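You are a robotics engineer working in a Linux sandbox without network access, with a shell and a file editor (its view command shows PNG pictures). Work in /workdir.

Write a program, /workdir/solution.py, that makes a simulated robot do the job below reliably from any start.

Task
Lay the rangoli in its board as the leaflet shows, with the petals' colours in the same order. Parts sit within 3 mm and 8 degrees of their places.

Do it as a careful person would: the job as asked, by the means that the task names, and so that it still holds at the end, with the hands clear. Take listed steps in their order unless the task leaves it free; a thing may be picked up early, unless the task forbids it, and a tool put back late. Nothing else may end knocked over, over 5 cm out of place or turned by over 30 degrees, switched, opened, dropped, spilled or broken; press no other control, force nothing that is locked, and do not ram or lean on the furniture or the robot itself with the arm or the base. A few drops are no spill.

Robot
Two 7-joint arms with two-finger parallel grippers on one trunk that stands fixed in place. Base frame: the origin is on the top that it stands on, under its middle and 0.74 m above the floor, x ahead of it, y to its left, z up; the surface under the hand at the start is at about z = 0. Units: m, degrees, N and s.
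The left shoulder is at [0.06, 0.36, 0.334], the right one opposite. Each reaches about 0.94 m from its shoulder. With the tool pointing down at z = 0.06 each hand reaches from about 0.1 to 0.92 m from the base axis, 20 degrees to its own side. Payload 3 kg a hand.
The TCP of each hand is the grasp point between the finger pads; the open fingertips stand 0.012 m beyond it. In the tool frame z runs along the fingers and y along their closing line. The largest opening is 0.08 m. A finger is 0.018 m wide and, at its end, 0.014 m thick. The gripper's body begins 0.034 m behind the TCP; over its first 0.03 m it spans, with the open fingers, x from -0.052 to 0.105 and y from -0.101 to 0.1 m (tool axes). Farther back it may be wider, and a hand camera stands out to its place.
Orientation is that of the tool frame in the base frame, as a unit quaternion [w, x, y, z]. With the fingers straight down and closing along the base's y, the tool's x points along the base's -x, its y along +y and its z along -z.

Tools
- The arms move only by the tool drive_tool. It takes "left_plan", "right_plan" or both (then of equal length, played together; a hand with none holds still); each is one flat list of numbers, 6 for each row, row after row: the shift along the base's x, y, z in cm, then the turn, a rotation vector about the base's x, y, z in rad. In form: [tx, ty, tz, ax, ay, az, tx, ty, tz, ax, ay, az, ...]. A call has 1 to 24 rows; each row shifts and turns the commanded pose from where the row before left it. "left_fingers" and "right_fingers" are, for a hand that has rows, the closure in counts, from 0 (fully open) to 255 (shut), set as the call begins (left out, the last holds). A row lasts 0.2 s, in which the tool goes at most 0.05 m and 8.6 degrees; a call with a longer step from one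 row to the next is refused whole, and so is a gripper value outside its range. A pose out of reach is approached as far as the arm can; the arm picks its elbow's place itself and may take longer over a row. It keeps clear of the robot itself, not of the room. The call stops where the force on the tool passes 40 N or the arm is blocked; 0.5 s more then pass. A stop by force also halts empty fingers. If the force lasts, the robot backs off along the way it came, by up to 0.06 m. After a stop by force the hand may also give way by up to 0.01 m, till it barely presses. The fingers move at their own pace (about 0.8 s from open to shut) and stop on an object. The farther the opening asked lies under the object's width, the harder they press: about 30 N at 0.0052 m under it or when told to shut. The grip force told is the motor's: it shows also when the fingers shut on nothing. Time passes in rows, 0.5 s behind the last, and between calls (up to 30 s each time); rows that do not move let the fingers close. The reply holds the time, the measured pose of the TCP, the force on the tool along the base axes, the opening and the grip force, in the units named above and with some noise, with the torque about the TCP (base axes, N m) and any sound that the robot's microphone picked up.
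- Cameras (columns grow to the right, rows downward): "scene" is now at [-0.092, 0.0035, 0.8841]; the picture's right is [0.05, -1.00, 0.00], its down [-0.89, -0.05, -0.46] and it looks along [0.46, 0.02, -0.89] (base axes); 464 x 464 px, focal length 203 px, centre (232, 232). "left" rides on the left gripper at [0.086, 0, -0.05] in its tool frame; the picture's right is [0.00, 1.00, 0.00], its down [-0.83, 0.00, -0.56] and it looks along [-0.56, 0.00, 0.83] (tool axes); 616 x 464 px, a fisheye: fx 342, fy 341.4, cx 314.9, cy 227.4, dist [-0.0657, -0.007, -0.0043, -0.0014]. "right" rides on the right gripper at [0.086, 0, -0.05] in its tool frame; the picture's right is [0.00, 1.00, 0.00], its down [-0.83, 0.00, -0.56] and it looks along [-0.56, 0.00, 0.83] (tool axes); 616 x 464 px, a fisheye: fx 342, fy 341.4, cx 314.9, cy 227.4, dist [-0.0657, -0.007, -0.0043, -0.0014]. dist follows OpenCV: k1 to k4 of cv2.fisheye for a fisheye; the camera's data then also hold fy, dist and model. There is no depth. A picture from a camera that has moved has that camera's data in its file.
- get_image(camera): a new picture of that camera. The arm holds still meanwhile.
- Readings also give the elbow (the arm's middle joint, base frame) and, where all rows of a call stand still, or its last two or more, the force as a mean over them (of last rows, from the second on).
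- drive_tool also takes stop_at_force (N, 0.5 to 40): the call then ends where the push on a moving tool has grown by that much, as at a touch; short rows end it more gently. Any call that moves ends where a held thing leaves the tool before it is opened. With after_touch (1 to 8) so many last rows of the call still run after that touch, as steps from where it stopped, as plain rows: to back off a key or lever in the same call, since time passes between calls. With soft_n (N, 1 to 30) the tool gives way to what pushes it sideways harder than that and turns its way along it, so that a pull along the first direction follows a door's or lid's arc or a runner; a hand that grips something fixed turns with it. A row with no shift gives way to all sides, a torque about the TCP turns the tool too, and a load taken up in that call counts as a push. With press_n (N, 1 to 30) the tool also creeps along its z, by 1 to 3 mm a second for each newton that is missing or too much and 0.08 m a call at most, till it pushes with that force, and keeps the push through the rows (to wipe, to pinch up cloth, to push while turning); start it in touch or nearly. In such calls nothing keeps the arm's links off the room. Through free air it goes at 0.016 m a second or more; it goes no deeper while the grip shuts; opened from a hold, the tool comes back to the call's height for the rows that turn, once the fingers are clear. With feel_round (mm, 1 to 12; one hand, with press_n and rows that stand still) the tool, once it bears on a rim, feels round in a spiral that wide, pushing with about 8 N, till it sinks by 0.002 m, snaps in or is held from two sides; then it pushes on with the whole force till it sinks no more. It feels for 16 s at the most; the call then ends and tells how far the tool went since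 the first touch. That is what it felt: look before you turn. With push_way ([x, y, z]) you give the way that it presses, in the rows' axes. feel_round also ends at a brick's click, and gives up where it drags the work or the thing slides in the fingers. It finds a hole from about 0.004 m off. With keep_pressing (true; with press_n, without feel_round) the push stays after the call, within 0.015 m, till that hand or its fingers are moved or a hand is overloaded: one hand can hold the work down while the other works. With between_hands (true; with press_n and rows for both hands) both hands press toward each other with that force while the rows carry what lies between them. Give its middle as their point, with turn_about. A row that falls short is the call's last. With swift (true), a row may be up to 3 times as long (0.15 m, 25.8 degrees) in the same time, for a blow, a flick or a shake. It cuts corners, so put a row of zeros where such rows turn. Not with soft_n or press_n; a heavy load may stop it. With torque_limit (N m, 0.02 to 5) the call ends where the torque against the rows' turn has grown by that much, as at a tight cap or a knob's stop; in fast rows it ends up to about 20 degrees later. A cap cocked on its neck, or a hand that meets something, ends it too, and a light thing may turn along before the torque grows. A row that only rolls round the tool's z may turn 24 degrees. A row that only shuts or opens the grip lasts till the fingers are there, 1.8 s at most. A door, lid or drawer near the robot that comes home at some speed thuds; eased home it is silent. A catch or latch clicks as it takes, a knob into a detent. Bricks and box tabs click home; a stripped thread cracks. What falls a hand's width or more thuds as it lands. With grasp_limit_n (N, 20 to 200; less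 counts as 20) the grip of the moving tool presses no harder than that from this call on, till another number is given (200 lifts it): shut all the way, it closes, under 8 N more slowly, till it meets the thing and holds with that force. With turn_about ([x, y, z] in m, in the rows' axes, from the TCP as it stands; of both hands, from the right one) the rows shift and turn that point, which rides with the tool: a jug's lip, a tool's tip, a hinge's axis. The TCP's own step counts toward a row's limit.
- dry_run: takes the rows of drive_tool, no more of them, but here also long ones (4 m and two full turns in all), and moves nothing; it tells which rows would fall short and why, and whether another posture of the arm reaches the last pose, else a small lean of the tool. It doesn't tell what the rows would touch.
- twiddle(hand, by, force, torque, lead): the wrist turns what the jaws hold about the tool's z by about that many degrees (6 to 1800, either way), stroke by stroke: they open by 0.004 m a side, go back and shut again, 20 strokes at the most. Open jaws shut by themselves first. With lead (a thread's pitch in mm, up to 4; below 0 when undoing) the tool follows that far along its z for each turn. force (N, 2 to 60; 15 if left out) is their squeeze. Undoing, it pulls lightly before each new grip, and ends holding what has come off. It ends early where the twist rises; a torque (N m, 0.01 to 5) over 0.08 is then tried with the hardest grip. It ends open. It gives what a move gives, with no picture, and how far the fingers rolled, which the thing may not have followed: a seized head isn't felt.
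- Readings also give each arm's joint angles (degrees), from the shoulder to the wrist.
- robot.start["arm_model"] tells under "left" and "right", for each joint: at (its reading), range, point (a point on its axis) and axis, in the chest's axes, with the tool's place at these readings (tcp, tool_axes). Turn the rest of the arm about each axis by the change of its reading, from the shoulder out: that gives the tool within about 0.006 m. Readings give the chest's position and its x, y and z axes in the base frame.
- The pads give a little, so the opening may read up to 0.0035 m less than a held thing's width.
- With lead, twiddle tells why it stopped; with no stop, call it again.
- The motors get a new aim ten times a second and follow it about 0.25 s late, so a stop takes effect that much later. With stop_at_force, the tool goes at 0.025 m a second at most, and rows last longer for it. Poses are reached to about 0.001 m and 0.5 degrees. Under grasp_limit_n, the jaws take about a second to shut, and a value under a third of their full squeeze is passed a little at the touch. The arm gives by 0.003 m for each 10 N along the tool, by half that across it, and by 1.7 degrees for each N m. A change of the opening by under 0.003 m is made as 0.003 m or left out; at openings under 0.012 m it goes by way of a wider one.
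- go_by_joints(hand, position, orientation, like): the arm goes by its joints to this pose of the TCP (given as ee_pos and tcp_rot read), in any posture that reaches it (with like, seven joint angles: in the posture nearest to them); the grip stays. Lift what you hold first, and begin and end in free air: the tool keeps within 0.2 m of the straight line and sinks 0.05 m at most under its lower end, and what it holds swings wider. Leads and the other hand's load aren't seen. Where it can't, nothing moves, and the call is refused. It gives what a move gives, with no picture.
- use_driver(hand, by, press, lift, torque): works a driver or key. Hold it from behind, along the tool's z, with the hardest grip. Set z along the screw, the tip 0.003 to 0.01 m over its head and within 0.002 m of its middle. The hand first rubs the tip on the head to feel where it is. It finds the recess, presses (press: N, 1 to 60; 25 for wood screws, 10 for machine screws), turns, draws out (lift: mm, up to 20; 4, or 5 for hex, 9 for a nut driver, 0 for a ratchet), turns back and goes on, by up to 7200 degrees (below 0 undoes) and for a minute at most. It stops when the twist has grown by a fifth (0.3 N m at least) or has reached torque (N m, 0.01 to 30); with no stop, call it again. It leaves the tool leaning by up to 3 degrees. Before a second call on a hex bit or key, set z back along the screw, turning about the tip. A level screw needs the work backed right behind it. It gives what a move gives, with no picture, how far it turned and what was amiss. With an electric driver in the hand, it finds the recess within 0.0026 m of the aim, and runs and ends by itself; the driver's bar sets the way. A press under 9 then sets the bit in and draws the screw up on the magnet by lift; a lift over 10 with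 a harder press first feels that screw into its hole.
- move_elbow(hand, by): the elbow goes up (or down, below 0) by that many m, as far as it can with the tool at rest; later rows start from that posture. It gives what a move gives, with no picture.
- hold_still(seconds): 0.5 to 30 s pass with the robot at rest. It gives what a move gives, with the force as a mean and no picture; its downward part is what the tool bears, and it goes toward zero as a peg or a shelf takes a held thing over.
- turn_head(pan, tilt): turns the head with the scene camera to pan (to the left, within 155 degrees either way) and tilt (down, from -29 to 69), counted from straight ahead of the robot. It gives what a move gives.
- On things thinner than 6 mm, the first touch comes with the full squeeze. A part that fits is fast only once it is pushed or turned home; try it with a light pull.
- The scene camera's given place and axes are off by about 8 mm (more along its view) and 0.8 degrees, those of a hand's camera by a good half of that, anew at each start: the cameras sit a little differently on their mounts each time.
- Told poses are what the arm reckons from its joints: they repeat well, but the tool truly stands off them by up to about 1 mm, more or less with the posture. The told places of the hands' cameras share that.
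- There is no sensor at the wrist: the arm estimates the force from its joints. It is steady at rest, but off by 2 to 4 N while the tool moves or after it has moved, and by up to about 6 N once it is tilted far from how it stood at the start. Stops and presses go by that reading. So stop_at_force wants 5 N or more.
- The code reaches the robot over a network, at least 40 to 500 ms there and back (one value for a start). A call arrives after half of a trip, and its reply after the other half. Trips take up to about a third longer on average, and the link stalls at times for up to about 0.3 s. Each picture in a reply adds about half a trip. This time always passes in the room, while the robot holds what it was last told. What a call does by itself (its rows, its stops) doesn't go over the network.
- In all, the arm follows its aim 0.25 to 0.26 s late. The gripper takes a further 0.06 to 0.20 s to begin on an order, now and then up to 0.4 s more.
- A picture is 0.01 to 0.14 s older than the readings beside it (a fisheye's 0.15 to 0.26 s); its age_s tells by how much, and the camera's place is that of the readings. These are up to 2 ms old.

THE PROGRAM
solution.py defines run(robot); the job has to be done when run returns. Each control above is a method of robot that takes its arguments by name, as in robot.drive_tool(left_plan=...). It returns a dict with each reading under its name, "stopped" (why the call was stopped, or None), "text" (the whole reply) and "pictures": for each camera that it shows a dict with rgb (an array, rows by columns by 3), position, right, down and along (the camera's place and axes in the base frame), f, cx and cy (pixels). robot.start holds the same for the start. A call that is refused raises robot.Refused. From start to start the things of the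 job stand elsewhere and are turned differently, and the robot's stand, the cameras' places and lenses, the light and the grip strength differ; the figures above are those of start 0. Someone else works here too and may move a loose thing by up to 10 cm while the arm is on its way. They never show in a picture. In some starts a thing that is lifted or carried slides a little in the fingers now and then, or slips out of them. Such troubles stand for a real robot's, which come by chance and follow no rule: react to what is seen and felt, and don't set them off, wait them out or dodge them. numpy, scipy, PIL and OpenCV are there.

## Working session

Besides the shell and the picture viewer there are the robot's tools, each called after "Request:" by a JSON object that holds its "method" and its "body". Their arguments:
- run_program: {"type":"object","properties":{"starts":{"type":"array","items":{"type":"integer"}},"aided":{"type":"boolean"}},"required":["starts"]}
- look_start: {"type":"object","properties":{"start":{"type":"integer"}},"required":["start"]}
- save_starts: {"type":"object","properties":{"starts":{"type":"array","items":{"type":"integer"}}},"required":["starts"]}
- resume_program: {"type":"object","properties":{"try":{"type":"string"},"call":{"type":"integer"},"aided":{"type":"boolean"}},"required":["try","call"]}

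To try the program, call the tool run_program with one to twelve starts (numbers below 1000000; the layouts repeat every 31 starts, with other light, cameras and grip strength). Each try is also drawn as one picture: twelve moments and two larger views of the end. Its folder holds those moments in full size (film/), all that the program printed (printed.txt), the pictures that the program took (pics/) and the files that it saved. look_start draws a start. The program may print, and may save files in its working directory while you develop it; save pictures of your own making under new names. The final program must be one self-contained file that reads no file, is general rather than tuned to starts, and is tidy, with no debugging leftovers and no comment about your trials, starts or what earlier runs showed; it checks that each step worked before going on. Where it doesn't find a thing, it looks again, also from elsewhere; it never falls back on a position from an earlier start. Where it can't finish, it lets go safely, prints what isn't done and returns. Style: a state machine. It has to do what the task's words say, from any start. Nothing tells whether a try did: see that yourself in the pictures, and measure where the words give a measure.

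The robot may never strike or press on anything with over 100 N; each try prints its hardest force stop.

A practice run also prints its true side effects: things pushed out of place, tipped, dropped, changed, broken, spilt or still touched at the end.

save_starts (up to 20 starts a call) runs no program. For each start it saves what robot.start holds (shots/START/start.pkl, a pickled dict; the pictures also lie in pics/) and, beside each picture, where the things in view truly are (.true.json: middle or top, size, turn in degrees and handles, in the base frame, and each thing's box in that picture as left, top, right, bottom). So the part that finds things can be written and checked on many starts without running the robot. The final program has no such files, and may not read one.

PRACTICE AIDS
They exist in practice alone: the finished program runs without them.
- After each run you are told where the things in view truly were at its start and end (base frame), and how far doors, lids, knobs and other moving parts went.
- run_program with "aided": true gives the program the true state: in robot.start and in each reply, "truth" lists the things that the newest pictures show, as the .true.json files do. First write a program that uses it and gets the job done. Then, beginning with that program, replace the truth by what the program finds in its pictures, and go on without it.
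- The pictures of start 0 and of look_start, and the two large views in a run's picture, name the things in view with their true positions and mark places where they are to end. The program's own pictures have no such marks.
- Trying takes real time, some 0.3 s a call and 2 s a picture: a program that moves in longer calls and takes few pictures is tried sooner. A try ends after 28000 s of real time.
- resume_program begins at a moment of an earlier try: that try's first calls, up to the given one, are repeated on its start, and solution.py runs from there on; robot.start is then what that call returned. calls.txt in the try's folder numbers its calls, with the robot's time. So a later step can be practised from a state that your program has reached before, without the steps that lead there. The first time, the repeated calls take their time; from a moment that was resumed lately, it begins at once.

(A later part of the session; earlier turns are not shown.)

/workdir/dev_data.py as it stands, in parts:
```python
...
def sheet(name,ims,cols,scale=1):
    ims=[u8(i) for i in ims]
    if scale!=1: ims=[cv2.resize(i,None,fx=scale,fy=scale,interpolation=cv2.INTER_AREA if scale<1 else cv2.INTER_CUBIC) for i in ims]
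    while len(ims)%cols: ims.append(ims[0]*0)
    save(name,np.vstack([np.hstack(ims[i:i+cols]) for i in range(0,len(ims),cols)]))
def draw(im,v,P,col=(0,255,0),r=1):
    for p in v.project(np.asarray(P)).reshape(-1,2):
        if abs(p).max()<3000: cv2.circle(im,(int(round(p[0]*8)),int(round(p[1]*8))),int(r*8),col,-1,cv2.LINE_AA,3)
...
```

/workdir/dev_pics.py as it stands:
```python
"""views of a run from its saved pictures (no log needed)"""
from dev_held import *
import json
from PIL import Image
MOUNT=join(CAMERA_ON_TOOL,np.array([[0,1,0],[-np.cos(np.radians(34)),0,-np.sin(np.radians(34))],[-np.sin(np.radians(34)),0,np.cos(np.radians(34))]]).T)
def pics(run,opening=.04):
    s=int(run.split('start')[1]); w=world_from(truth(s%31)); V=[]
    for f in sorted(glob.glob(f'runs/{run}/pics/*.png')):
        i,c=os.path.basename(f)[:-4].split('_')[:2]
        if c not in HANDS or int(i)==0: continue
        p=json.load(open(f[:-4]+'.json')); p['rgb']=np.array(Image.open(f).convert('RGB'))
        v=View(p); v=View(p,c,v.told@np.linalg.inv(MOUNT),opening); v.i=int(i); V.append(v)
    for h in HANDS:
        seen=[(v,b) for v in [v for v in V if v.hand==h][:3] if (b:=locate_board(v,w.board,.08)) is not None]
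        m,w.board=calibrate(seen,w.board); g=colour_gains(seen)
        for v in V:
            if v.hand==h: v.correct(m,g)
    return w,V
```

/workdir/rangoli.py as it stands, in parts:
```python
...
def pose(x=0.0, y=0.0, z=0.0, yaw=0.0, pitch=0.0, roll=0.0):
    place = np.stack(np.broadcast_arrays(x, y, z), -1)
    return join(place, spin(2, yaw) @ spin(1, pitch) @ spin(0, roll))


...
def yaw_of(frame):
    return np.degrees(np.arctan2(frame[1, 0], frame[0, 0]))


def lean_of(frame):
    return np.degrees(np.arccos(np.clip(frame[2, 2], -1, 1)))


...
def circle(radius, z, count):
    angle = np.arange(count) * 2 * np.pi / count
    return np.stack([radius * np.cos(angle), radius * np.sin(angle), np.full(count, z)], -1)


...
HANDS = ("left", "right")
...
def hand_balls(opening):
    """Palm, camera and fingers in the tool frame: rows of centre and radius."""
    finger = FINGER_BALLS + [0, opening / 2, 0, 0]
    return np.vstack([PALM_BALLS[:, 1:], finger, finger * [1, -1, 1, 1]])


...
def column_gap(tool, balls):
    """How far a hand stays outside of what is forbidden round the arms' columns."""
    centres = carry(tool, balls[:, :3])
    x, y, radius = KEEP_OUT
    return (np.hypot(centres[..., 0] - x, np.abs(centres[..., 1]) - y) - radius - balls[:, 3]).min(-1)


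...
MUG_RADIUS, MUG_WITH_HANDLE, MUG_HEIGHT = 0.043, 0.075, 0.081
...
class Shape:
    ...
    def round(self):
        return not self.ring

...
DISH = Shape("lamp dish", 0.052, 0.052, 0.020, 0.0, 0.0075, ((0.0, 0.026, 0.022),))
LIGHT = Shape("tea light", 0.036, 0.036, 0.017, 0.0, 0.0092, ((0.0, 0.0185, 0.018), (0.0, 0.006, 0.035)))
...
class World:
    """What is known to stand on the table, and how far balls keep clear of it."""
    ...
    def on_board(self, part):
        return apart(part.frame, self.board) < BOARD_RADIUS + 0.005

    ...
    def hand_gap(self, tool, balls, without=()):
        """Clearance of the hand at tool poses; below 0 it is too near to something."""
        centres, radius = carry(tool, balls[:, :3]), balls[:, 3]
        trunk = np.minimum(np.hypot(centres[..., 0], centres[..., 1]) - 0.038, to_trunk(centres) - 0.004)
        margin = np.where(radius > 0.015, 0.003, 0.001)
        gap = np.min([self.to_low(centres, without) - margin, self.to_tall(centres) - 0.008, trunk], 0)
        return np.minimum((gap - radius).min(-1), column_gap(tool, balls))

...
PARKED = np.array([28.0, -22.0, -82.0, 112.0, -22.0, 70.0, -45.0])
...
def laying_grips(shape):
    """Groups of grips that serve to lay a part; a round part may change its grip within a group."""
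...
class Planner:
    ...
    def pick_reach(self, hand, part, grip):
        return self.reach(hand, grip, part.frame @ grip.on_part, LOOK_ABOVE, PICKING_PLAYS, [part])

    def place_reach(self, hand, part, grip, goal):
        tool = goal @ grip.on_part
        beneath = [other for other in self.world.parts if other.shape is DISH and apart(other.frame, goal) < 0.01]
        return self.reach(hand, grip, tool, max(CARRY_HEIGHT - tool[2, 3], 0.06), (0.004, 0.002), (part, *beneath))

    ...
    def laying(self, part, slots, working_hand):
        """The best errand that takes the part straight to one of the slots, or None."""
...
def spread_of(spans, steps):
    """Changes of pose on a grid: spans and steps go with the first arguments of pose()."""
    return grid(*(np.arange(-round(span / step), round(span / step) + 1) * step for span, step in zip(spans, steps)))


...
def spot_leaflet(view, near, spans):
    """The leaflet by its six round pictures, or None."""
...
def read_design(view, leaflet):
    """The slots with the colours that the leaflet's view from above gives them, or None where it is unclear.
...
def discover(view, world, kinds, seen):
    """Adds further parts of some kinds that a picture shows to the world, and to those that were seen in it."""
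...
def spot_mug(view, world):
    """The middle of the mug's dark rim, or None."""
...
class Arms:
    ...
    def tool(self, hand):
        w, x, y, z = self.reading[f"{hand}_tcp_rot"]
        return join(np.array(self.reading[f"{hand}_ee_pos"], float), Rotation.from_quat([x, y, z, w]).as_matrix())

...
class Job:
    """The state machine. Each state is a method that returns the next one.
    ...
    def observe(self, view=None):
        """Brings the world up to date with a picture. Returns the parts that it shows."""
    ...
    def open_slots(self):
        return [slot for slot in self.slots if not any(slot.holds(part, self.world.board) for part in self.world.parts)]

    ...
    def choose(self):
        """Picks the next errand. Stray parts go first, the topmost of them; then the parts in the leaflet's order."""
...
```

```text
truly, at the start (base frame, m): rangoli board middle [0.401, -0.108, 0.012], turned 0.0 degrees; small yellow petal middle [0.391, -0.331, 0.01], turned -88.0 degrees; small green petal middle [0.35, -0.528, 0.01], turned -104.0 degrees; small yellow petal middle [0.509, -0.433, 0.01], turned 51.0 degrees; small green petal middle [0.333, -0.43, 0.01], turned 174.0 degrees; small yellow petal middle [0.432, -0.53, 0.01], turned -65.0 degrees; small green petal middle [0.334, -0.31, 0.01], turned -23.0 degrees; large pink petal middle [0.331, 0.148, 0.01], turned -75.0 degrees; large orange petal middle [0.125, -0.12, 0.01], turned -72.0 degrees; large blue petal middle [0.175, 0.28, 0.01], turned 101.0 degrees; large pink petal middle [0.092, 0.1, 0.01], turned -144.0 degrees; large orange petal middle [0.49, 0.182, 0.01], turned 167.0 degrees; large blue petal middle [0.567, 0.097, 0.01], turned 2.0 degrees; lamp dish middle [0.487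, -0.33, 0.01], turned 142.0 degrees; tea light middle [0.202, -0.466, 0.017], turned 157.0 degrees; leaflet middle [0.672, -0.155, 0.133], turned -91.0 degrees
truly, at the end (base frame, m): rangoli board middle [0.401, -0.108, 0.012], turned 0.0 degrees; small yellow petal middle [0.371, -0.159, 0.027], turned -120.0 degrees; small green petal middle [0.431, -0.057, 0.027], turned 60.0 degrees; small yellow petal middle [0.46, -0.108, 0.027], turned 0.0 degrees; small green petal middle [0.343, -0.108, 0.027], turned 180.0 degrees; small yellow petal middle [0.372, -0.057, 0.027], turned 120.0 degrees; small green petal middle [0.431, -0.159, 0.027], turned -60.0 degrees; large pink petal middle [0.401, -0.214, 0.027], turned -90.0 degrees; large orange petal middle [0.492, -0.161, 0.027], turned -30.0 degrees; large blue petal middle [0.309, -0.161, 0.027], turned -150.0 degrees; large pink petal middle [0.402, -0.003, 0.027], turned 90.0 degrees; large orange petal middle [0.31, -0.054, 0.027], turned 150.0 degrees; large blue petal middle [0.493, -0.055, 0.027], turned 30.0 degrees; lamp dish middle [0.401, -0.108, 0.027], turned 169.0 degrees; tea light middle [0.402, -0.108, 0.048], turned 104.0 degrees
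The leaflet's petals, anticlockwise: green, yellow, green, yellow, green, yellow, orange, blue, pink, orange, blue, pink
To be laid: red lamp dish, yellow small petal, blue large petal, white tea light, green small petal, yellow small petal, green small petal, yellow small petal, orange large petal, pink large petal, green small petal, pink large petal, orange large petal, blue large petal
Laid: the red lamp dish in the middle
The white tea light has been set aside for a better grip
Laid: the white tea light in the middle
Laid: the yellow small petal at 60 degrees
Laid: the yellow small petal at 180 degrees
Laid: the green small petal at 0 degrees
Laid: the yellow small petal at -60 degrees
Laid: the green small petal at 120 degrees
The green small petal has caught on something
Laid: the green small petal at -120 degrees
Laid: the blue large petal at 90 degrees
Laid: the orange large petal at -150 degrees
Laid: the pink large petal at -30 degrees
Laid: the pink large petal at 150 degrees
Laid: the orange large petal at 30 degrees
The blue large petal has been set aside for a better grip
Laid: the blue large petal at -90 degrees
The rangoli is laid

start 106: the program ran to its end; ended at 794 s after 460 calls; force stops 0; side effects: none; picture: runs/028_start106/film.png
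truly, at the start (base frame, m): rangoli board middle [0.357, -0.234, 0.012], turned -95.0 degrees; small yellow petal middle [0.245, -0.578, 0.01], turned 48.0 degrees; small green petal middle [0.429, -0.461, 0.01], turned 55.0 degrees; small yellow petal middle [0.493, -0.442, 0.01], turned -114.0 degrees; small green petal middle [0.417, -0.588, 0.01], turned 10.0 degrees; small yellow petal middle [0.473, -0.672, 0.01], turned -121.0 degrees; small green petal middle [0.321, -0.743, 0.01], turned -39.0 degrees; large pink petal middle [0.159, 0.208, 0.01], turned -1.0 degrees; large orange petal middle [0.513, 0.147, 0.01], turned 37.0 degrees; large blue petal middle [0.354, -0.004, 0.01], turned 33.0 degrees; large pink petal middle [0.271, 0.107, 0.01], turned -55.0 degrees; large orange petal middle [0.54, 0.009, 0.01], turned 61.0 degrees; large blue petal middle [0.175, 0.042, 0.01], turned -133.0 degrees; lamp dish middle [0.22, -0.476, 0.01], turned -31.0 degrees; tea light middle [0.118, -0.624, 0.017], turned -180.0 degrees; leaflet middle [0.661, -0.309, 0.133], turned -95.0 degrees
truly, at the end (base frame, m): rangoli board middle [0.357, -0.234, 0.012], turned -95.0 degrees; small yellow petal middle [0.309, -0.201, 0.027], turned 145.0 degrees; small green petal middle [0.362, -0.176, 0.027], turned 88.0 degrees; small yellow petal middle [0.352, -0.293, 0.027], turned -96.0 degrees; small green petal middle [0.405, -0.269, 0.027], turned -35.0 degrees; small yellow petal middle [0.41, -0.21, 0.027], turned 25.0 degrees; small green petal middle [0.304, -0.259, 0.027], turned -156.0 degrees; large pink petal middle [0.4, -0.33, 0.027], turned -65.0 degrees; large orange petal middle [0.252, -0.225, 0.027], turned 175.0 degrees; large blue petal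 middle [0.418, -0.148, 0.027], turned 54.0 degrees; large pink petal middle [0.313, -0.138, 0.027], turned 115.0 degrees; large orange petal middle [0.463, -0.244, 0.027], turned -5.0 degrees; large blue petal middle [0.296, -0.32, 0.027], turned -126.0 degrees; lamp dish middle [0.357, -0.234, 0.027], turned 104.0 degrees; tea light middle [0.357, -0.234, 0.048], turned -38.0 degrees
The leaflet's petals, anticlockwise: green, yellow, green, yellow, green, yellow, orange, blue, pink, orange, blue, pink
To be laid: green small petal, green small petal, yellow small petal, yellow small petal, red lamp dish, white tea light, green small petal, yellow small petal, orange large petal, blue large petal, blue large petal, pink large petal, pink large petal, orange large petal
Laid: the red lamp dish in the middle
The white tea light has been set aside for a better grip
Laid: the white tea light in the middle
Laid: the yellow small petal at 60 degrees
Laid: the green small petal at 0 degrees
Laid: the green small petal at 120 degrees
Laid: the green small petal at -120 degrees
The yellow small petal has been set aside for a better grip
The yellow small petal is not where it was
Laid: the yellow small petal at 180 degrees
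The yellow small petal has been set aside for a better grip
Laid: the yellow small petal at -60 degrees
Laid: the orange large petal at 30 degrees
The blue large petal has slipped out of the fingers
The blue large petal has been set aside for a better grip
Laid: the blue large petal at 90 degrees
Laid: the orange large petal at -150 degrees
The blue large petal has slipped out of the fingers
Laid: the pink large petal at 150 degrees
Laid: the blue large petal at -90 degrees
The pink large petal has been set aside for a better grip
Laid: the pink large petal at -30 degrees
The rangoli is laid

start 110: the program ran to its end; ended at 688 s after 367 calls; force stops 0; side effects: none; picture: runs/028_start110/film.png
truly, at the start (base frame, m): rangoli board middle [0.365, -0.25, 0.012], turned -90.0 degrees; small yellow petal middle [0.236, -0.703, 0.01], turned 145.0 degrees; small green petal middle [0.139, -0.529, 0.01], turned 55.0 degrees; small yellow petal middle [0.285, -0.461, 0.01], turned 19.0 degrees; small green petal middle [0.596, -0.544, 0.01], turned 172.0 degrees; small yellow petal middle [0.149, -0.263, 0.01], turned -12.0 degrees; small green petal middle [0.287, -0.534, 0.01], turned -13.0 degrees; large pink petal middle [0.538, -0.007, 0.01], turned -82.0 degrees; large orange petal middle [0.273, 0.053, 0.01], turned 98.0 degrees; large blue petal middle [0.369, 0.286, 0.01], turned 172.0 degrees; large pink petal middle [0.101, 0.008, 0.01], turned -147.0 degrees; large orange petal middle [0.365, -0.039, 0.01], turned -26.0 degrees; large blue petal middle [0.609, 0.143, 0.01], turned -83.0 degrees; lamp dish middle [0.503, -0.463, 0.01], turned 136.0 degrees; tea light middle [0.388, -0.505, 0.017], turned 52.0 degrees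; leaflet middle [0.681, -0.27, 0.133], turned -89.0 degrees
truly, at the end (base frame, m): rangoli board middle [0.365, -0.25, 0.012], turned -90.0 degrees; small yellow petal middle [0.416, -0.221, 0.027], turned 30.0 degrees; small green petal middle [0.365, -0.192, 0.027], turned 89.0 degrees; small yellow petal middle [0.365, -0.309, 0.027], turned -90.0 degrees; small green petal middle [0.314, -0.28, 0.027], turned -150.0 degrees; small yellow petal middle [0.314, -0.221, 0.027], turned 150.0 degrees; small green petal middle [0.416, -0.279, 0.027], turned -30.0 degrees; large pink petal middle [0.312, -0.159, 0.027], turned 120.0 degrees; large orange petal middle [0.26, -0.25, 0.027], turned -180.0 degrees; large blue petal middle [0.312, -0.341, 0.027], turned -120.0 degrees; large pink petal middle [0.418, -0.341, 0.027], turned -60.0 degrees; large orange petal middle [0.471, -0.25, 0.027], turned 0.0 degrees; large blue petal middle [0.418, -0.159, 0.027], turned 60.0 degrees; lamp dish middle [0.365, -0.25, 0.027], turned 149.0 degrees; tea light middle [0.365, -0.25, 0.048], turned 57.0 degrees
The leaflet's petals, anticlockwise: green, yellow, green, yellow, green, yellow, orange, blue, pink, orange, blue, pink
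To be laid: red lamp dish, green small petal, white tea light, green small petal, green small petal, yellow small petal, yellow small petal, yellow small petal, orange large petal, orange large petal, pink large petal, pink large petal, blue large petal, blue large petal
Laid: the red lamp dish in the middle
Laid: the white tea light in the middle
Laid: the yellow small petal at 60 degrees
Laid: the green small petal at 0 degrees
Laid: the yellow small petal at -60 degrees
Laid: the green small petal at 120 degrees
The green small petal has been set aside for a better grip
Laid: the green small petal at -120 degrees
The yellow small petal has to be taken in another way
The yellow small petal has been set aside for a better grip
Laid: the yellow small petal at 180 degrees
Laid: the pink large petal at 150 degrees
Laid: the orange large petal at 30 degrees
Laid: the orange large petal at -150 degrees
Laid: the blue large petal at 90 degrees
Laid: the blue large petal at -90 degrees
The pink large petal has been set aside for a better grip
Laid: the pink large petal at -30 degrees
The rangoli is laid

start 111: the program ran to its end; ended at 695 s after 394 calls; force stops 0; side effects: none; picture: runs/028_start111/film.png
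truly, at the start (base frame, m): rangoli board middle [0.326, -0.22, 0.012], turned 90.0 degrees; small yellow petal middle [0.104, -0.569, 0.01], turned 105.0 degrees; small green petal middle [0.336, -0.524, 0.01], turned -126.0 degrees; small yellow petal middle [0.282, -0.516, 0.01], turned 94.0 degrees; small green petal middle [0.227, -0.566, 0.01], turned -128.0 degrees; small yellow petal middle [0.435, -0.534, 0.01], turned -86.0 degrees; small green petal middle [0.404, -0.415, 0.01], turned -35.0 degrees; large pink petal middle [0.542, 0.155, 0.01], turned -65.0 degrees; large orange petal middle [0.14, 0.008, 0.01], turned 66.0 degrees; large blue petal middle [0.123, 0.166, 0.01], turned 135.0 degrees; large pink petal middle [0.302, 0.057, 0.01], turned 129.0 degrees; large orange petal middle [0.47, 0.097, 0.01], turned 92.0 degrees; large blue petal middle [0.504, 0.0, 0.01], turned -18.0 degrees; lamp dish middle [0.567, -0.571, 0.01], turned 144.0 degrees; tea light middle [0.529, -0.648, 0.017], turned 3.0 degrees; leaflet middle [0.67, -0.205, 0.133], turned -94.0 degrees
truly, at the end (base frame, m): rangoli board middle [0.326, -0.22, 0.012], turned 90.0 degrees; small yellow petal middle [0.326, -0.28, 0.027], turned -91.0 degrees; small green petal middle [0.327, -0.161, 0.027], turned 90.0 degrees; small yellow petal middle [0.276, -0.19, 0.027], turned 150.0 degrees; small green petal middle [0.275, -0.249, 0.027], turned -150.0 degrees; small yellow petal middle [0.377, -0.191, 0.027], turned 29.0 degrees; small green petal middle [0.377, -0.249, 0.027], turned -30.0 degrees; large pink petal middle [0.379, -0.311, 0.027], turned -60.0 degrees; large orange petal middle [0.221, -0.22, 0.027], turned 180.0 degrees; large blue petal middle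 [0.273, -0.311, 0.027], turned -120.0 degrees; large pink petal middle [0.274, -0.128, 0.027], turned 120.0 degrees; large orange petal middle [0.432, -0.22, 0.027], turned 0.0 degrees; large blue petal middle [0.38, -0.128, 0.027], turned 60.0 degrees; lamp dish middle [0.325, -0.22, 0.027], turned -174.0 degrees; tea light middle [0.325, -0.219, 0.048], turned 64.0 degrees
The leaflet's petals, anticlockwise: green, yellow, green, yellow, green, yellow, orange, blue, pink, orange, blue, pink
To be laid: red lamp dish, white tea light, yellow small petal, green small petal, green small petal, green small petal, yellow small petal, yellow small petal, orange large petal, blue large petal, pink large petal, orange large petal, blue large petal, pink large petal
Laid: the red lamp dish in the middle
The white tea light has been set aside for a better grip
Laid: the white tea light in the middle
Laid: the yellow small petal at 60 degrees
Laid: the green small petal at 0 degrees
Laid: the green small petal at 120 degrees
The yellow small petal has been set aside for a better grip
Laid: the yellow small petal at 180 degrees
The green small petal has been set aside for a better grip
Laid: the green small petal at -120 degrees
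The yellow small petal has been set aside for a better grip
Laid: the yellow small petal at -60 degrees
Laid: the blue large petal at 90 degrees
Laid: the pink large petal at 150 degrees
Laid: the orange large petal at 30 degrees
Laid: the pink large petal at -30 degrees
The blue large petal has been set aside for a better grip
Laid: the blue large petal at -90 degrees
The orange large petal has to be taken in another way
The orange large petal has been set aside for a better grip
Laid: the orange large petal at -150 degrees
The rangoli is laid

start 115: the program ran to its end; ended at 1995 s after 855 calls; force stops 0; side effects: none; picture: runs/028_start115/film.png
truly, at the start (base frame, m): rangoli board middle [0.385, 0.194, 0.012], turned -82.0 degrees; small yellow petal middle [0.146, -0.163, 0.01], turned 74.0 degrees; small green petal middle [0.157, 0.122, 0.01], turned 162.0 degrees; small yellow petal middle [0.293, -0.247, 0.01], turned -110.0 degrees; small green petal middle [0.498, -0.221, 0.01], turned 123.0 degrees; small yellow petal middle [0.348, -0.036, 0.01], turned -85.0 degrees; small green petal middle [0.193, -0.052, 0.01], turned 105.0 degrees; large pink petal middle [0.37, 0.457, 0.01], turned 22.0 degrees; large orange petal middle [0.463, 0.639, 0.01], turned -86.0 degrees; large blue petal middle [0.368, 0.582, 0.01], turned 121.0 degrees; large pink petal middle [0.269, 0.442, 0.01], turned -9.0 degrees; large blue petal middle [0.525, 0.492, 0.01], turned -176.0 degrees; lamp dish middle [0.498, -0.091, 0.01], turned -176.0 degrees; tea light middle [0.422, -0.12, 0.017], turned -160.0 degrees; leaflet middle [0.677, 0.176, 0.133], turned -88.0 degrees; enamel mug middle [0.68, 0.67, 0.04], turned -78.0 degrees
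truly, at the end (base frame, m): rangoli board middle [0.385, 0.194, 0.012], turned -82.0 degrees; small yellow petal middle [0.146, -0.163, 0.01], turned 74.0 degrees; small green petal middle [0.157, 0.122, 0.01], turned 162.0 degrees; small yellow petal middle [0.293, -0.247, 0.01], turned -110.0 degrees; small green petal middle [0.498, -0.221, 0.01], turned 123.0 degrees; small yellow petal middle [0.348, -0.036, 0.01], turned -85.0 degrees; small green petal middle [0.193, -0.052, 0.01], turned 105.0 degrees; large pink petal middle [0.37, 0.457, 0.01], turned 22.0 degrees; large orange petal middle [0.463, 0.639, 0.01], turned -86.0 degrees; large blue petal middle [0.368, 0.582, 0.01], turned 121.0 degrees; large pink petal middle [0.269, 0.442, 0.01], turned -9.0 degrees; large orange petal middle [0.079, 0.495, 0.01], turned 112.0 degrees; large blue petal middle [0.525, 0.492, 0.01], turned -176.0 degrees; lamp dish middle [0.498, -0.091, 0.01], turned -176.0 degrees; tea light middle [0.437, -0.022, 0.017], turned -178.0 degrees; blue mould cover middle [0.285, -0.87, 0.011], turned -90.0 degrees

The white tea light has been set aside for a better grip
The white tea light has been set aside for a better grip
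The white tea light has been set aside for a better grip
The white tea light has been set aside for a better grip
The white tea light has been set aside for a better grip
The white tea light has been set aside for a better grip
The white tea light has been set aside for a better grip
The white tea light has been set aside for a better grip
The white tea light has been set aside for a better grip
The white tea light has been set aside for a better grip
The white tea light has been set aside for a better grip
The white tea light has been set aside for a better grip
The white tea light has been set aside for a better grip
The white tea light has been set aside for a better grip
The white tea light has been set aside for a better grip
The white tea light has been set aside for a better grip
The white tea light has been set aside for a better grip
The white tea light has been set aside for a better grip
The white tea light has been set aside for a better grip
The white tea light has been set aside for a better grip
The white tea light has been set aside for a better grip
The white tea light has been set aside for a better grip
The white tea light has been set aside for a better grip
The white tea light has been set aside for a better grip
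The white tea light has been set aside for a better grip
The white tea light has been set aside for a better grip
The white tea light has been set aside for a better grip
The white tea light has been set aside for a better grip
The white tea light has been set aside for a better grip
The white tea light has been set aside for a better grip
The white tea light has been set aside for a better grip
The white tea light has been set aside for a better grip
The white tea light has been set aside for a better grip
The white tea light has been set aside for a better grip
The white tea light has been set aside for a better grip
Giving up: too many setbacks
Not laid: red lamp dish in the middle, white tea light in the middle, green small petal at 0 degrees, yellow small petal at 60 degrees, green small petal at 120 degrees, yellow small petal at 180 degrees, green small petal at -120 degrees, yellow small petal at -60 degrees, orange large petal at 30 degrees, blue large petal at 90 degrees, pink large petal at 150 degrees, orange large petal at -150 degrees, blue large petal at -90 degrees, pink large petal at -30 degrees

start 116: the program ran to its end; ended at 642 s after 401 calls; force stops 0; side effects: none; picture: runs/028_start116/film.png
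truly, at the start (base frame, m): rangoli board middle [0.323, -0.245, 0.012], turned 89.0 degrees; small yellow petal middle [0.469, -0.648, 0.01], turned 20.0 degrees; small green petal middle [0.361, -0.498, 0.01], turned -86.0 degrees; small yellow petal middle [0.468, -0.46, 0.01], turned 178.0 degrees; small green petal middle [0.261, -0.584, 0.01], turned 98.0 degrees; small yellow petal middle [0.365, -0.608, 0.01], turned -16.0 degrees; small green petal middle [0.281, -0.669, 0.01], turned -125.0 degrees; large pink petal middle [0.098, -0.038, 0.01], turned -171.0 degrees; large orange petal middle [0.42, 0.007, 0.01], turned 37.0 degrees; large blue petal middle [0.561, 0.025, 0.01], turned 138.0 degrees; large pink petal middle [0.438, 0.154, 0.01], turned -102.0 degrees; large orange petal middle [0.304, 0.24, 0.01], turned 29.0 degrees; large blue petal middle [0.259, 0.147, 0.01], turned -39.0 degrees; tea light middle [0.303, -0.458, 0.017], turned -51.0 degrees; leaflet middle [0.656, -0.25, 0.133], turned -91.0 degrees; enamel mug middle [0.68, 0.27, 0.04], turned -78.0 degrees
truly, at the end (base frame, m): rangoli board middle [0.323, -0.245, 0.012], turned 89.0 degrees; small yellow petal middle [0.374, -0.217, 0.027], turned 29.0 degrees; small green petal middle [0.374, -0.275, 0.027], turned -30.0 degrees; small yellow petal middle [0.272, -0.215, 0.027], turned 149.0 degrees; small green petal middle [0.272, -0.273, 0.027], turned -151.0 degrees; small yellow petal middle [0.322, -0.304, 0.027], turned -93.0 degrees; small green petal middle [0.324, -0.186, 0.027], turned 89.0 degrees; large pink petal middle [0.374, -0.337, 0.027], turned -61.0 degrees; large orange petal middle [0.429, -0.246, 0.027], turned -1.0 degrees; large blue petal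 middle [0.377, -0.154, 0.027], turned 59.0 degrees; large pink petal middle [0.272, -0.153, 0.027], turned 119.0 degrees; large orange petal middle [0.218, -0.243, 0.027], turned 179.0 degrees; large blue petal middle [0.269, -0.336, 0.027], turned -121.0 degrees; lamp dish middle [0.323, -0.246, 0.027], turned 70.0 degrees; tea light middle [0.323, -0.245, 0.048], turned -149.0 degrees
The leaflet's petals, anticlockwise: green, yellow, green, yellow, green, yellow, orange, blue, pink, orange, blue, pink
To be laid: green small petal, yellow small petal, yellow small petal, yellow small petal, red lamp dish, green small petal, green small petal, orange large petal, pink large petal, white tea light, blue large petal, blue large petal, pink large petal, orange large petal
The red lamp dish has been set aside for a better grip
Laid: the red lamp dish in the middle
The white tea light has been set aside for a better grip
Laid: the white tea light in the middle
Laid: the yellow small petal at 60 degrees
Laid: the green small petal at 0 degrees
Laid: the green small petal at 120 degrees
Laid: the yellow small petal at -60 degrees
Laid: the yellow small petal at 180 degrees
The green small petal has been set aside for a better grip
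The green small petal has caught on something
Laid: the green small petal at -120 degrees
Laid: the blue large petal at 90 degrees
Laid: the orange large petal at 30 degrees
Laid: the pink large petal at 150 degrees
Laid: the orange large petal at -150 degrees
Laid: the blue large petal at -90 degrees
The pink large petal has been set aside for a better grip
Laid: the pink large petal at -30 degrees
The rangoli is laid
```

```bash
cd /workdir && head -12 runs/028_start115/printed.txt | cut -c1-400; sed -n 30,110p runs/028_start115/calls.txt | awk '{printf "%s:%s ", $1, $4}'; echo; cat > /tmp/t4.py <<'EOF'
import sys; sys.path.insert(0,'/workdir')
from dev_pics import *
np.set_printoptions(precision=3,suppress=True)
w,V=pics('028_start115',.08)
w.parts=[]
ims=[]
for v in V[8:30]:
    seen=[]; ww=World(); ww.board,ww.leaflet=w.board,w.leaflet
    discover(v,ww,[(DISH,'red'),(LIGHT,'white')],seen)
    print(v.i,v.hand,v.tool[:3,3],[(str(p),p.frame[:3,3],round(p.sureness,2)) for p in seen])
EOF
OMP_NUM_THREADS=1 python /tmp/t4.py
```

```text
The leaflet's petals, anticlockwise: green, yellow, green, yellow, green, yellow, orange, blue, pink, orange, blue, pink
To be laid: white tea light, green small petal, green small petal, yellow small petal, yellow small petal, green small petal, red lamp dish, yellow small petal, orange large petal, blue large petal, blue large petal, pink large petal, orange large petal, pink large petal
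The white tea light has been set aside for a better grip
The white tea light has been set aside for a better grip
The white tea light has been set aside for a better grip
The white tea light has been set aside for a better grip
The white tea light has been set aside for a better grip
The white tea light has been set aside for a better grip
The white tea light has been set aside for a better grip
The white tea light has been set aside for a better grip
The white tea light has been set aside for a better grip
The white tea light has been set aside for a better grip
30:go_by_joints 31:get_image 32:go_by_joints 33:get_image 34:go_by_joints 35:get_image 36:go_by_joints 37:get_image 38:go_by_joints 39:get_image 40:go_by_joints 41:go_by_joints 42:go_by_joints 43:get_image 44:go_by_joints 45:get_image 46:go_by_joints 47:get_image 48:go_by_joints 49:get_image 50:go_by_joints 51:get_image 52:go_by_joints 53:get_image 54:go_by_joints 55:go_by_joints 56:get_image 57:go_by_joints 58:go_by_joints 59:go_by_joints 60:get_image 61:dry_run 62:drive_tool 63:drive_tool 64:drive_tool 65:go_by_joints 66:dry_run 67:drive_tool 68:drive_tool 69:drive_tool 70:drive_tool 71:get_image 72:go_by_joints 73:get_image 74:dry_run 75:drive_tool 76:drive_tool 77:drive_tool 78:go_by_joints 79:dry_run 80:drive_tool 81:drive_tool 82:drive_tool 83:drive_tool 84:get_image 85:go_by_joints 86:get_image 87:dry_run 88:drive_tool 89:drive_tool 90:drive_tool 91:go_by_joints 92:dry_run 93:drive_tool 94:drive_tool 95:drive_tool 96:drive_tool 97:get_image 98:go_by_joints 99:get_image 100:dry_run 101:drive_tool 102:drive_tool 103:drive_tool 104:go_by_joints 105:dry_run 106:drive_tool 107:drive_tool 108:drive_tool 109:drive_tool 110:get_image 
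37 right [0.572 0.017 0.198] []
40 right [ 0.424 -0.009  0.282] [('red lamp dish', array([ 0.498, -0.092,  0.   ]), np.float64(0.81)), ('white tea light', array([ 0.423, -0.122,  0.   ]), np.float64(0.82))]
43 right [ 0.36  -0.284  0.267] [('red lamp dish', array([ 0.497, -0.092,  0.   ]), np.float64(0.78)), ('white tea light', array([ 0.421, -0.121,  0.   ]), np.float64(0.89))]
45 right [ 0.223 -0.097  0.267] [('white tea light', array([ 0.422, -0.121,  0.   ]), np.float64(0.9))]
48 right [ 0.478 -0.273  0.267] [('red lamp dish', array([ 0.496, -0.091,  0.   ]), np.float64(0.76))]
50 right [ 0.48  -0.437  0.267] []
55 left [0.529 0.171 0.281] [('red lamp dish', array([ 0.498, -0.093,  0.   ]), np.float64(0.76)), ('white tea light', array([ 0.423, -0.122,  0.   ]), np.float64(0.81))]
58 left [0.421 0.587 0.267] []
61 left [0.223 0.622 0.266] []
64 left [0.36  0.284 0.267] []
67 left [0.526 0.549 0.25 ] []
69 left [0.223 0.097 0.266] [('red lamp dish', array([ 0.499, -0.094,  0.   ]), np.float64(0.75)), ('white tea light', array([ 0.423, -0.123,  0.   ]), np.float64(0.8))]
73 left [0.422 0.709 0.249] []
78 right [ 0.421 -0.122  0.069] [('white tea light', array([ 0.421, -0.121,  0.   ]), np.float64(0.93))]
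91 right [ 0.437 -0.024  0.101] [('red lamp dish', array([ 0.498, -0.091,  0.   ]), np.float64(0.96)), ('white tea light', array([ 0.437, -0.023,  0.   ]), np.float64(0.95))]
94 right [ 0.437 -0.024  0.068] [('red lamp dish', array([ 0.498, -0.092,  0.   ]), np.float64(0.93)), ('white tea light', array([ 0.437, -0.023,  0.   ]), np.float64(0.97))]
106 right [ 0.437 -0.024  0.101] [('red lamp dish', array([ 0.498, -0.091,  0.   ]), np.float64(0.99)), ('white tea light', array([ 0.437, -0.023,  0.   ]), np.float64(0.93))]
109 right [ 0.438 -0.024  0.069] [('red lamp dish', array([ 0.498, -0.091,  0.   ]), np.float64(0.93)), ('white tea light', array([ 0.437, -0.023,  0.   ]), np.float64(0.93))]
121 right [ 0.436 -0.024  0.101] [('red lamp dish', array([ 0.498, -0.091,  0.   ]), np.float64(0.88)), ('white tea light', array([ 0.437, -0.024,  0.   ]), np.float64(0.95))]
124 right [ 0.436 -0.025  0.069] [('red lamp dish', array([ 0.498, -0.091,  0.   ]), np.float64(0.91)), ('white tea light', array([ 0.437, -0.024,  0.   ]), np.float64(0.97))]
136 right [ 0.437 -0.024  0.101] [('red lamp dish', array([ 0.498, -0.092,  0.   ]), np.float64(0.9)), ('white tea light', array([ 0.437, -0.024,  0.   ]), np.float64(0.95))]
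139 right [ 0.438 -0.025  0.069] [('red lamp dish', array([ 0.498, -0.091,  0.   ]), np.float64(0.9)), ('white tea light', array([ 0.437, -0.023,  0.   ]), np.float64(0.95))]
```

View /workdir/runs/028_start115/film.png

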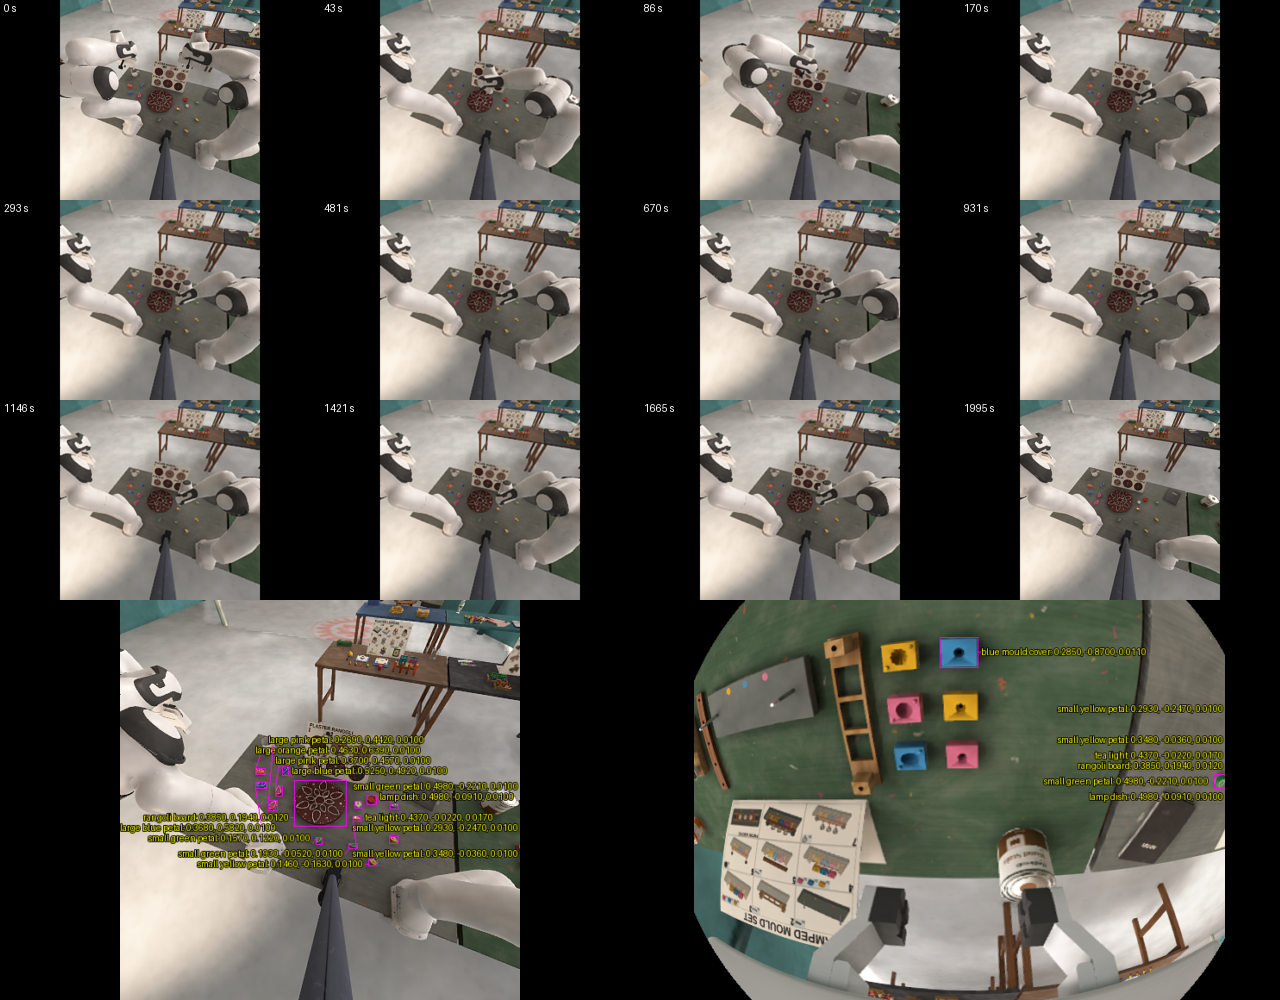

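```bash
cd /workdir && cat > /tmp/t4.py <<'EOF'
import sys; sys.path.insert(0,'/workdir')
from dev_pics import *
np.set_printoptions(precision=3,suppress=True)
w,V=pics('028_start115',.08)
print('leaflet',w.leaflet[:3,3],yaw_of(w.leaflet),spot_leaflet(V[8],w.leaflet,(.1,.1,0,8))[:3,3])
ims=[]
for v in V[9:30]:
    m=spot_mug(v,w)
    if m is not None:
        print(v.i,v.hand,v.tool[:3,3],m)
        im=u8(v.raw).copy(); draw(im,v,circle(MUG_RADIUS,0,24)+m,(0,255,0),1); ims.append(im)
sheet('mug.png',ims[-4:],2,.8)
EOF
OMP_NUM_THREADS=1 python /tmp/t4.py
```

```text
leaflet [0.581 0.173 0.   ] 2.0 [0.585 0.175 0.   ]
58 left [0.421 0.587 0.267] [0.677 0.686 0.081]
73 left [0.422 0.709 0.249] [0.677 0.683 0.081]
```

```bash
cd /workdir && sed -i 's/if v.hand==h\]\[:3\]/if v.hand==h][:4]/' dev_pics.py && cat > dev_replay.py <<'EOF'
from dev_pics import *
np.set_printoptions(precision=3,suppress=True)
class Still:
    start={f'{h}_{k}':v for h in HANDS for k,v in(('joint angles',PARKED),('tcp_rot',[0,0,1,0]),('ee_pos',[.5,0,.3]),('width',.08))}
def job_from(run,last):
    w,V=pics(run,.08); J=Job(Still); J.planner.can_take=lambda h,T:column_gap(T,hand_balls(.04))>.006
    W=J.world; W.board=w.board; W.leaflet=spot_leaflet(V[8],w.leaflet,(.1,.1,0,8)); W.unknown_below=0
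    J.slots=read_design(V[8],W.leaflet); W.board=W.board@pose(yaw=-60*round((yaw_of(W.board)+30-yaw_of(W.leaflet))/60))
    spots=spread_of((0.38,0.38,0),(0.02,0.02,1)); J.spots=spots[np.linalg.norm(spots,axis=1)<0.38]+W.board[:3,3]; J.bare=np.zeros(len(J.spots),bool)
    for v in V[9:]:
        if v.i<=last: J.observe(v)
    return J,V
if __name__=='__main__':
    J,V=job_from(sys.argv[1],int(sys.argv[2])); W=J.world
    print('mug',W.mug,'bare',J.bare.sum())
    for p in W.parts: print(p,p.frame[:3,3],round(yaw_of(p.frame)),round(lean_of(p.frame)))
    n=J.choose(); e=J.errand; print(n.__name__, e and (str(e.part),e.hand,e.slot and str(e.slot),e.goal[:2,3],e.cost))
EOF
OMP_NUM_THREADS=1 python dev_replay.py 028_start115 73
```

```text
mug [0.677 0.686 0.081] bare 252
white tea light [ 0.422 -0.121  0.   ] 1 0
green small petal [0.157 0.12  0.   ] 161 0
green small petal [ 0.498 -0.222  0.   ] 122 0
yellow small petal [ 0.348 -0.038  0.   ] -84 0
yellow small petal [ 0.146 -0.165  0.   ] 73 0
green small petal [ 0.193 -0.053  0.   ] 103 0
red lamp dish [ 0.497 -0.092  0.   ] 1 0
yellow small petal [ 0.292 -0.248  0.   ] -110 0
orange large petal [0.463 0.638 0.   ] -86 0
blue large petal [0.368 0.582 0.   ] 121 0
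blue large petal [0.525 0.49  0.   ] -177 0
pink large petal [0.369 0.456 0.   ] 22 0
orange large petal [0.078 0.494 0.   ] 112 0
pink large petal [0.268 0.44  0.   ] -9 0
approach ('white tea light', 'left', None, array([ 0.425, -0.027]), np.float64(2.6066783219367746))
```

```bash
cd /workdir && cat > /tmp/t5.py <<'EOF'
import sys; sys.path.insert(0,'/workdir')
from dev_replay import *
J,V=job_from('028_start115',73); W=J.world; P=J.planner
print([str(s) for s in J.open_slots()][:3], W.leaflet[:3,3],yaw_of(W.leaflet))
d=[p for p in W.parts if p.shape is DISH][0]
for h in HANDS:
    for G in laying_grips(DISH):
        print(h,sum(P.pick_reach(h,d,g) is not None for g in G),sum(P.place_reach(h,d,g,W.board@J.slots[0].on_board) is not None for g in G))
print(P.laying(d,J.slots[:1],'right'))
G=laying_grips(DISH)[0]
for g in G[:12]:
    T=W.board@J.slots[0].on_board@g.on_part; b=hand_balls(g.width+.008)
    print(W.hand_gap(T,b,[d]).round(4), W.hand_gap(d.frame@g.on_part,b,[d]).round(4), T[2,3].round(4))
print(W.board)
EOF
OMP_NUM_THREADS=1 python /tmp/t5.py
```

```text
['red lamp dish in the middle', 'white tea light in the middle', 'green small petal at 0 degrees'] [0.585 0.175 0.   ] 2.0
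left 24 0
left 24 0
left 24 0
right 24 0
right 24 0
right 24 0
None
-0.0001 0.0065 0.0363
-0.0001 0.0065 0.0363
-0.0001 0.0065 0.0363
-0.0001 0.0065 0.0363
-0.0001 0.0065 0.0363
-0.0001 0.0065 0.0363
-0.0001 0.0065 0.0363
-0.0001 0.0065 0.0363
-0.0001 0.0065 0.0363
-0.0001 0.0065 0.0363
-0.0001 0.0065 0.0363
-0.0001 0.0065 0.0363
[[ 0.929  0.37   0.     0.385]
 [-0.37   0.929  0.     0.193]
 [ 0.     0.     1.    -0.001]
 [ 0.     0.     0.     1.   ]]
```

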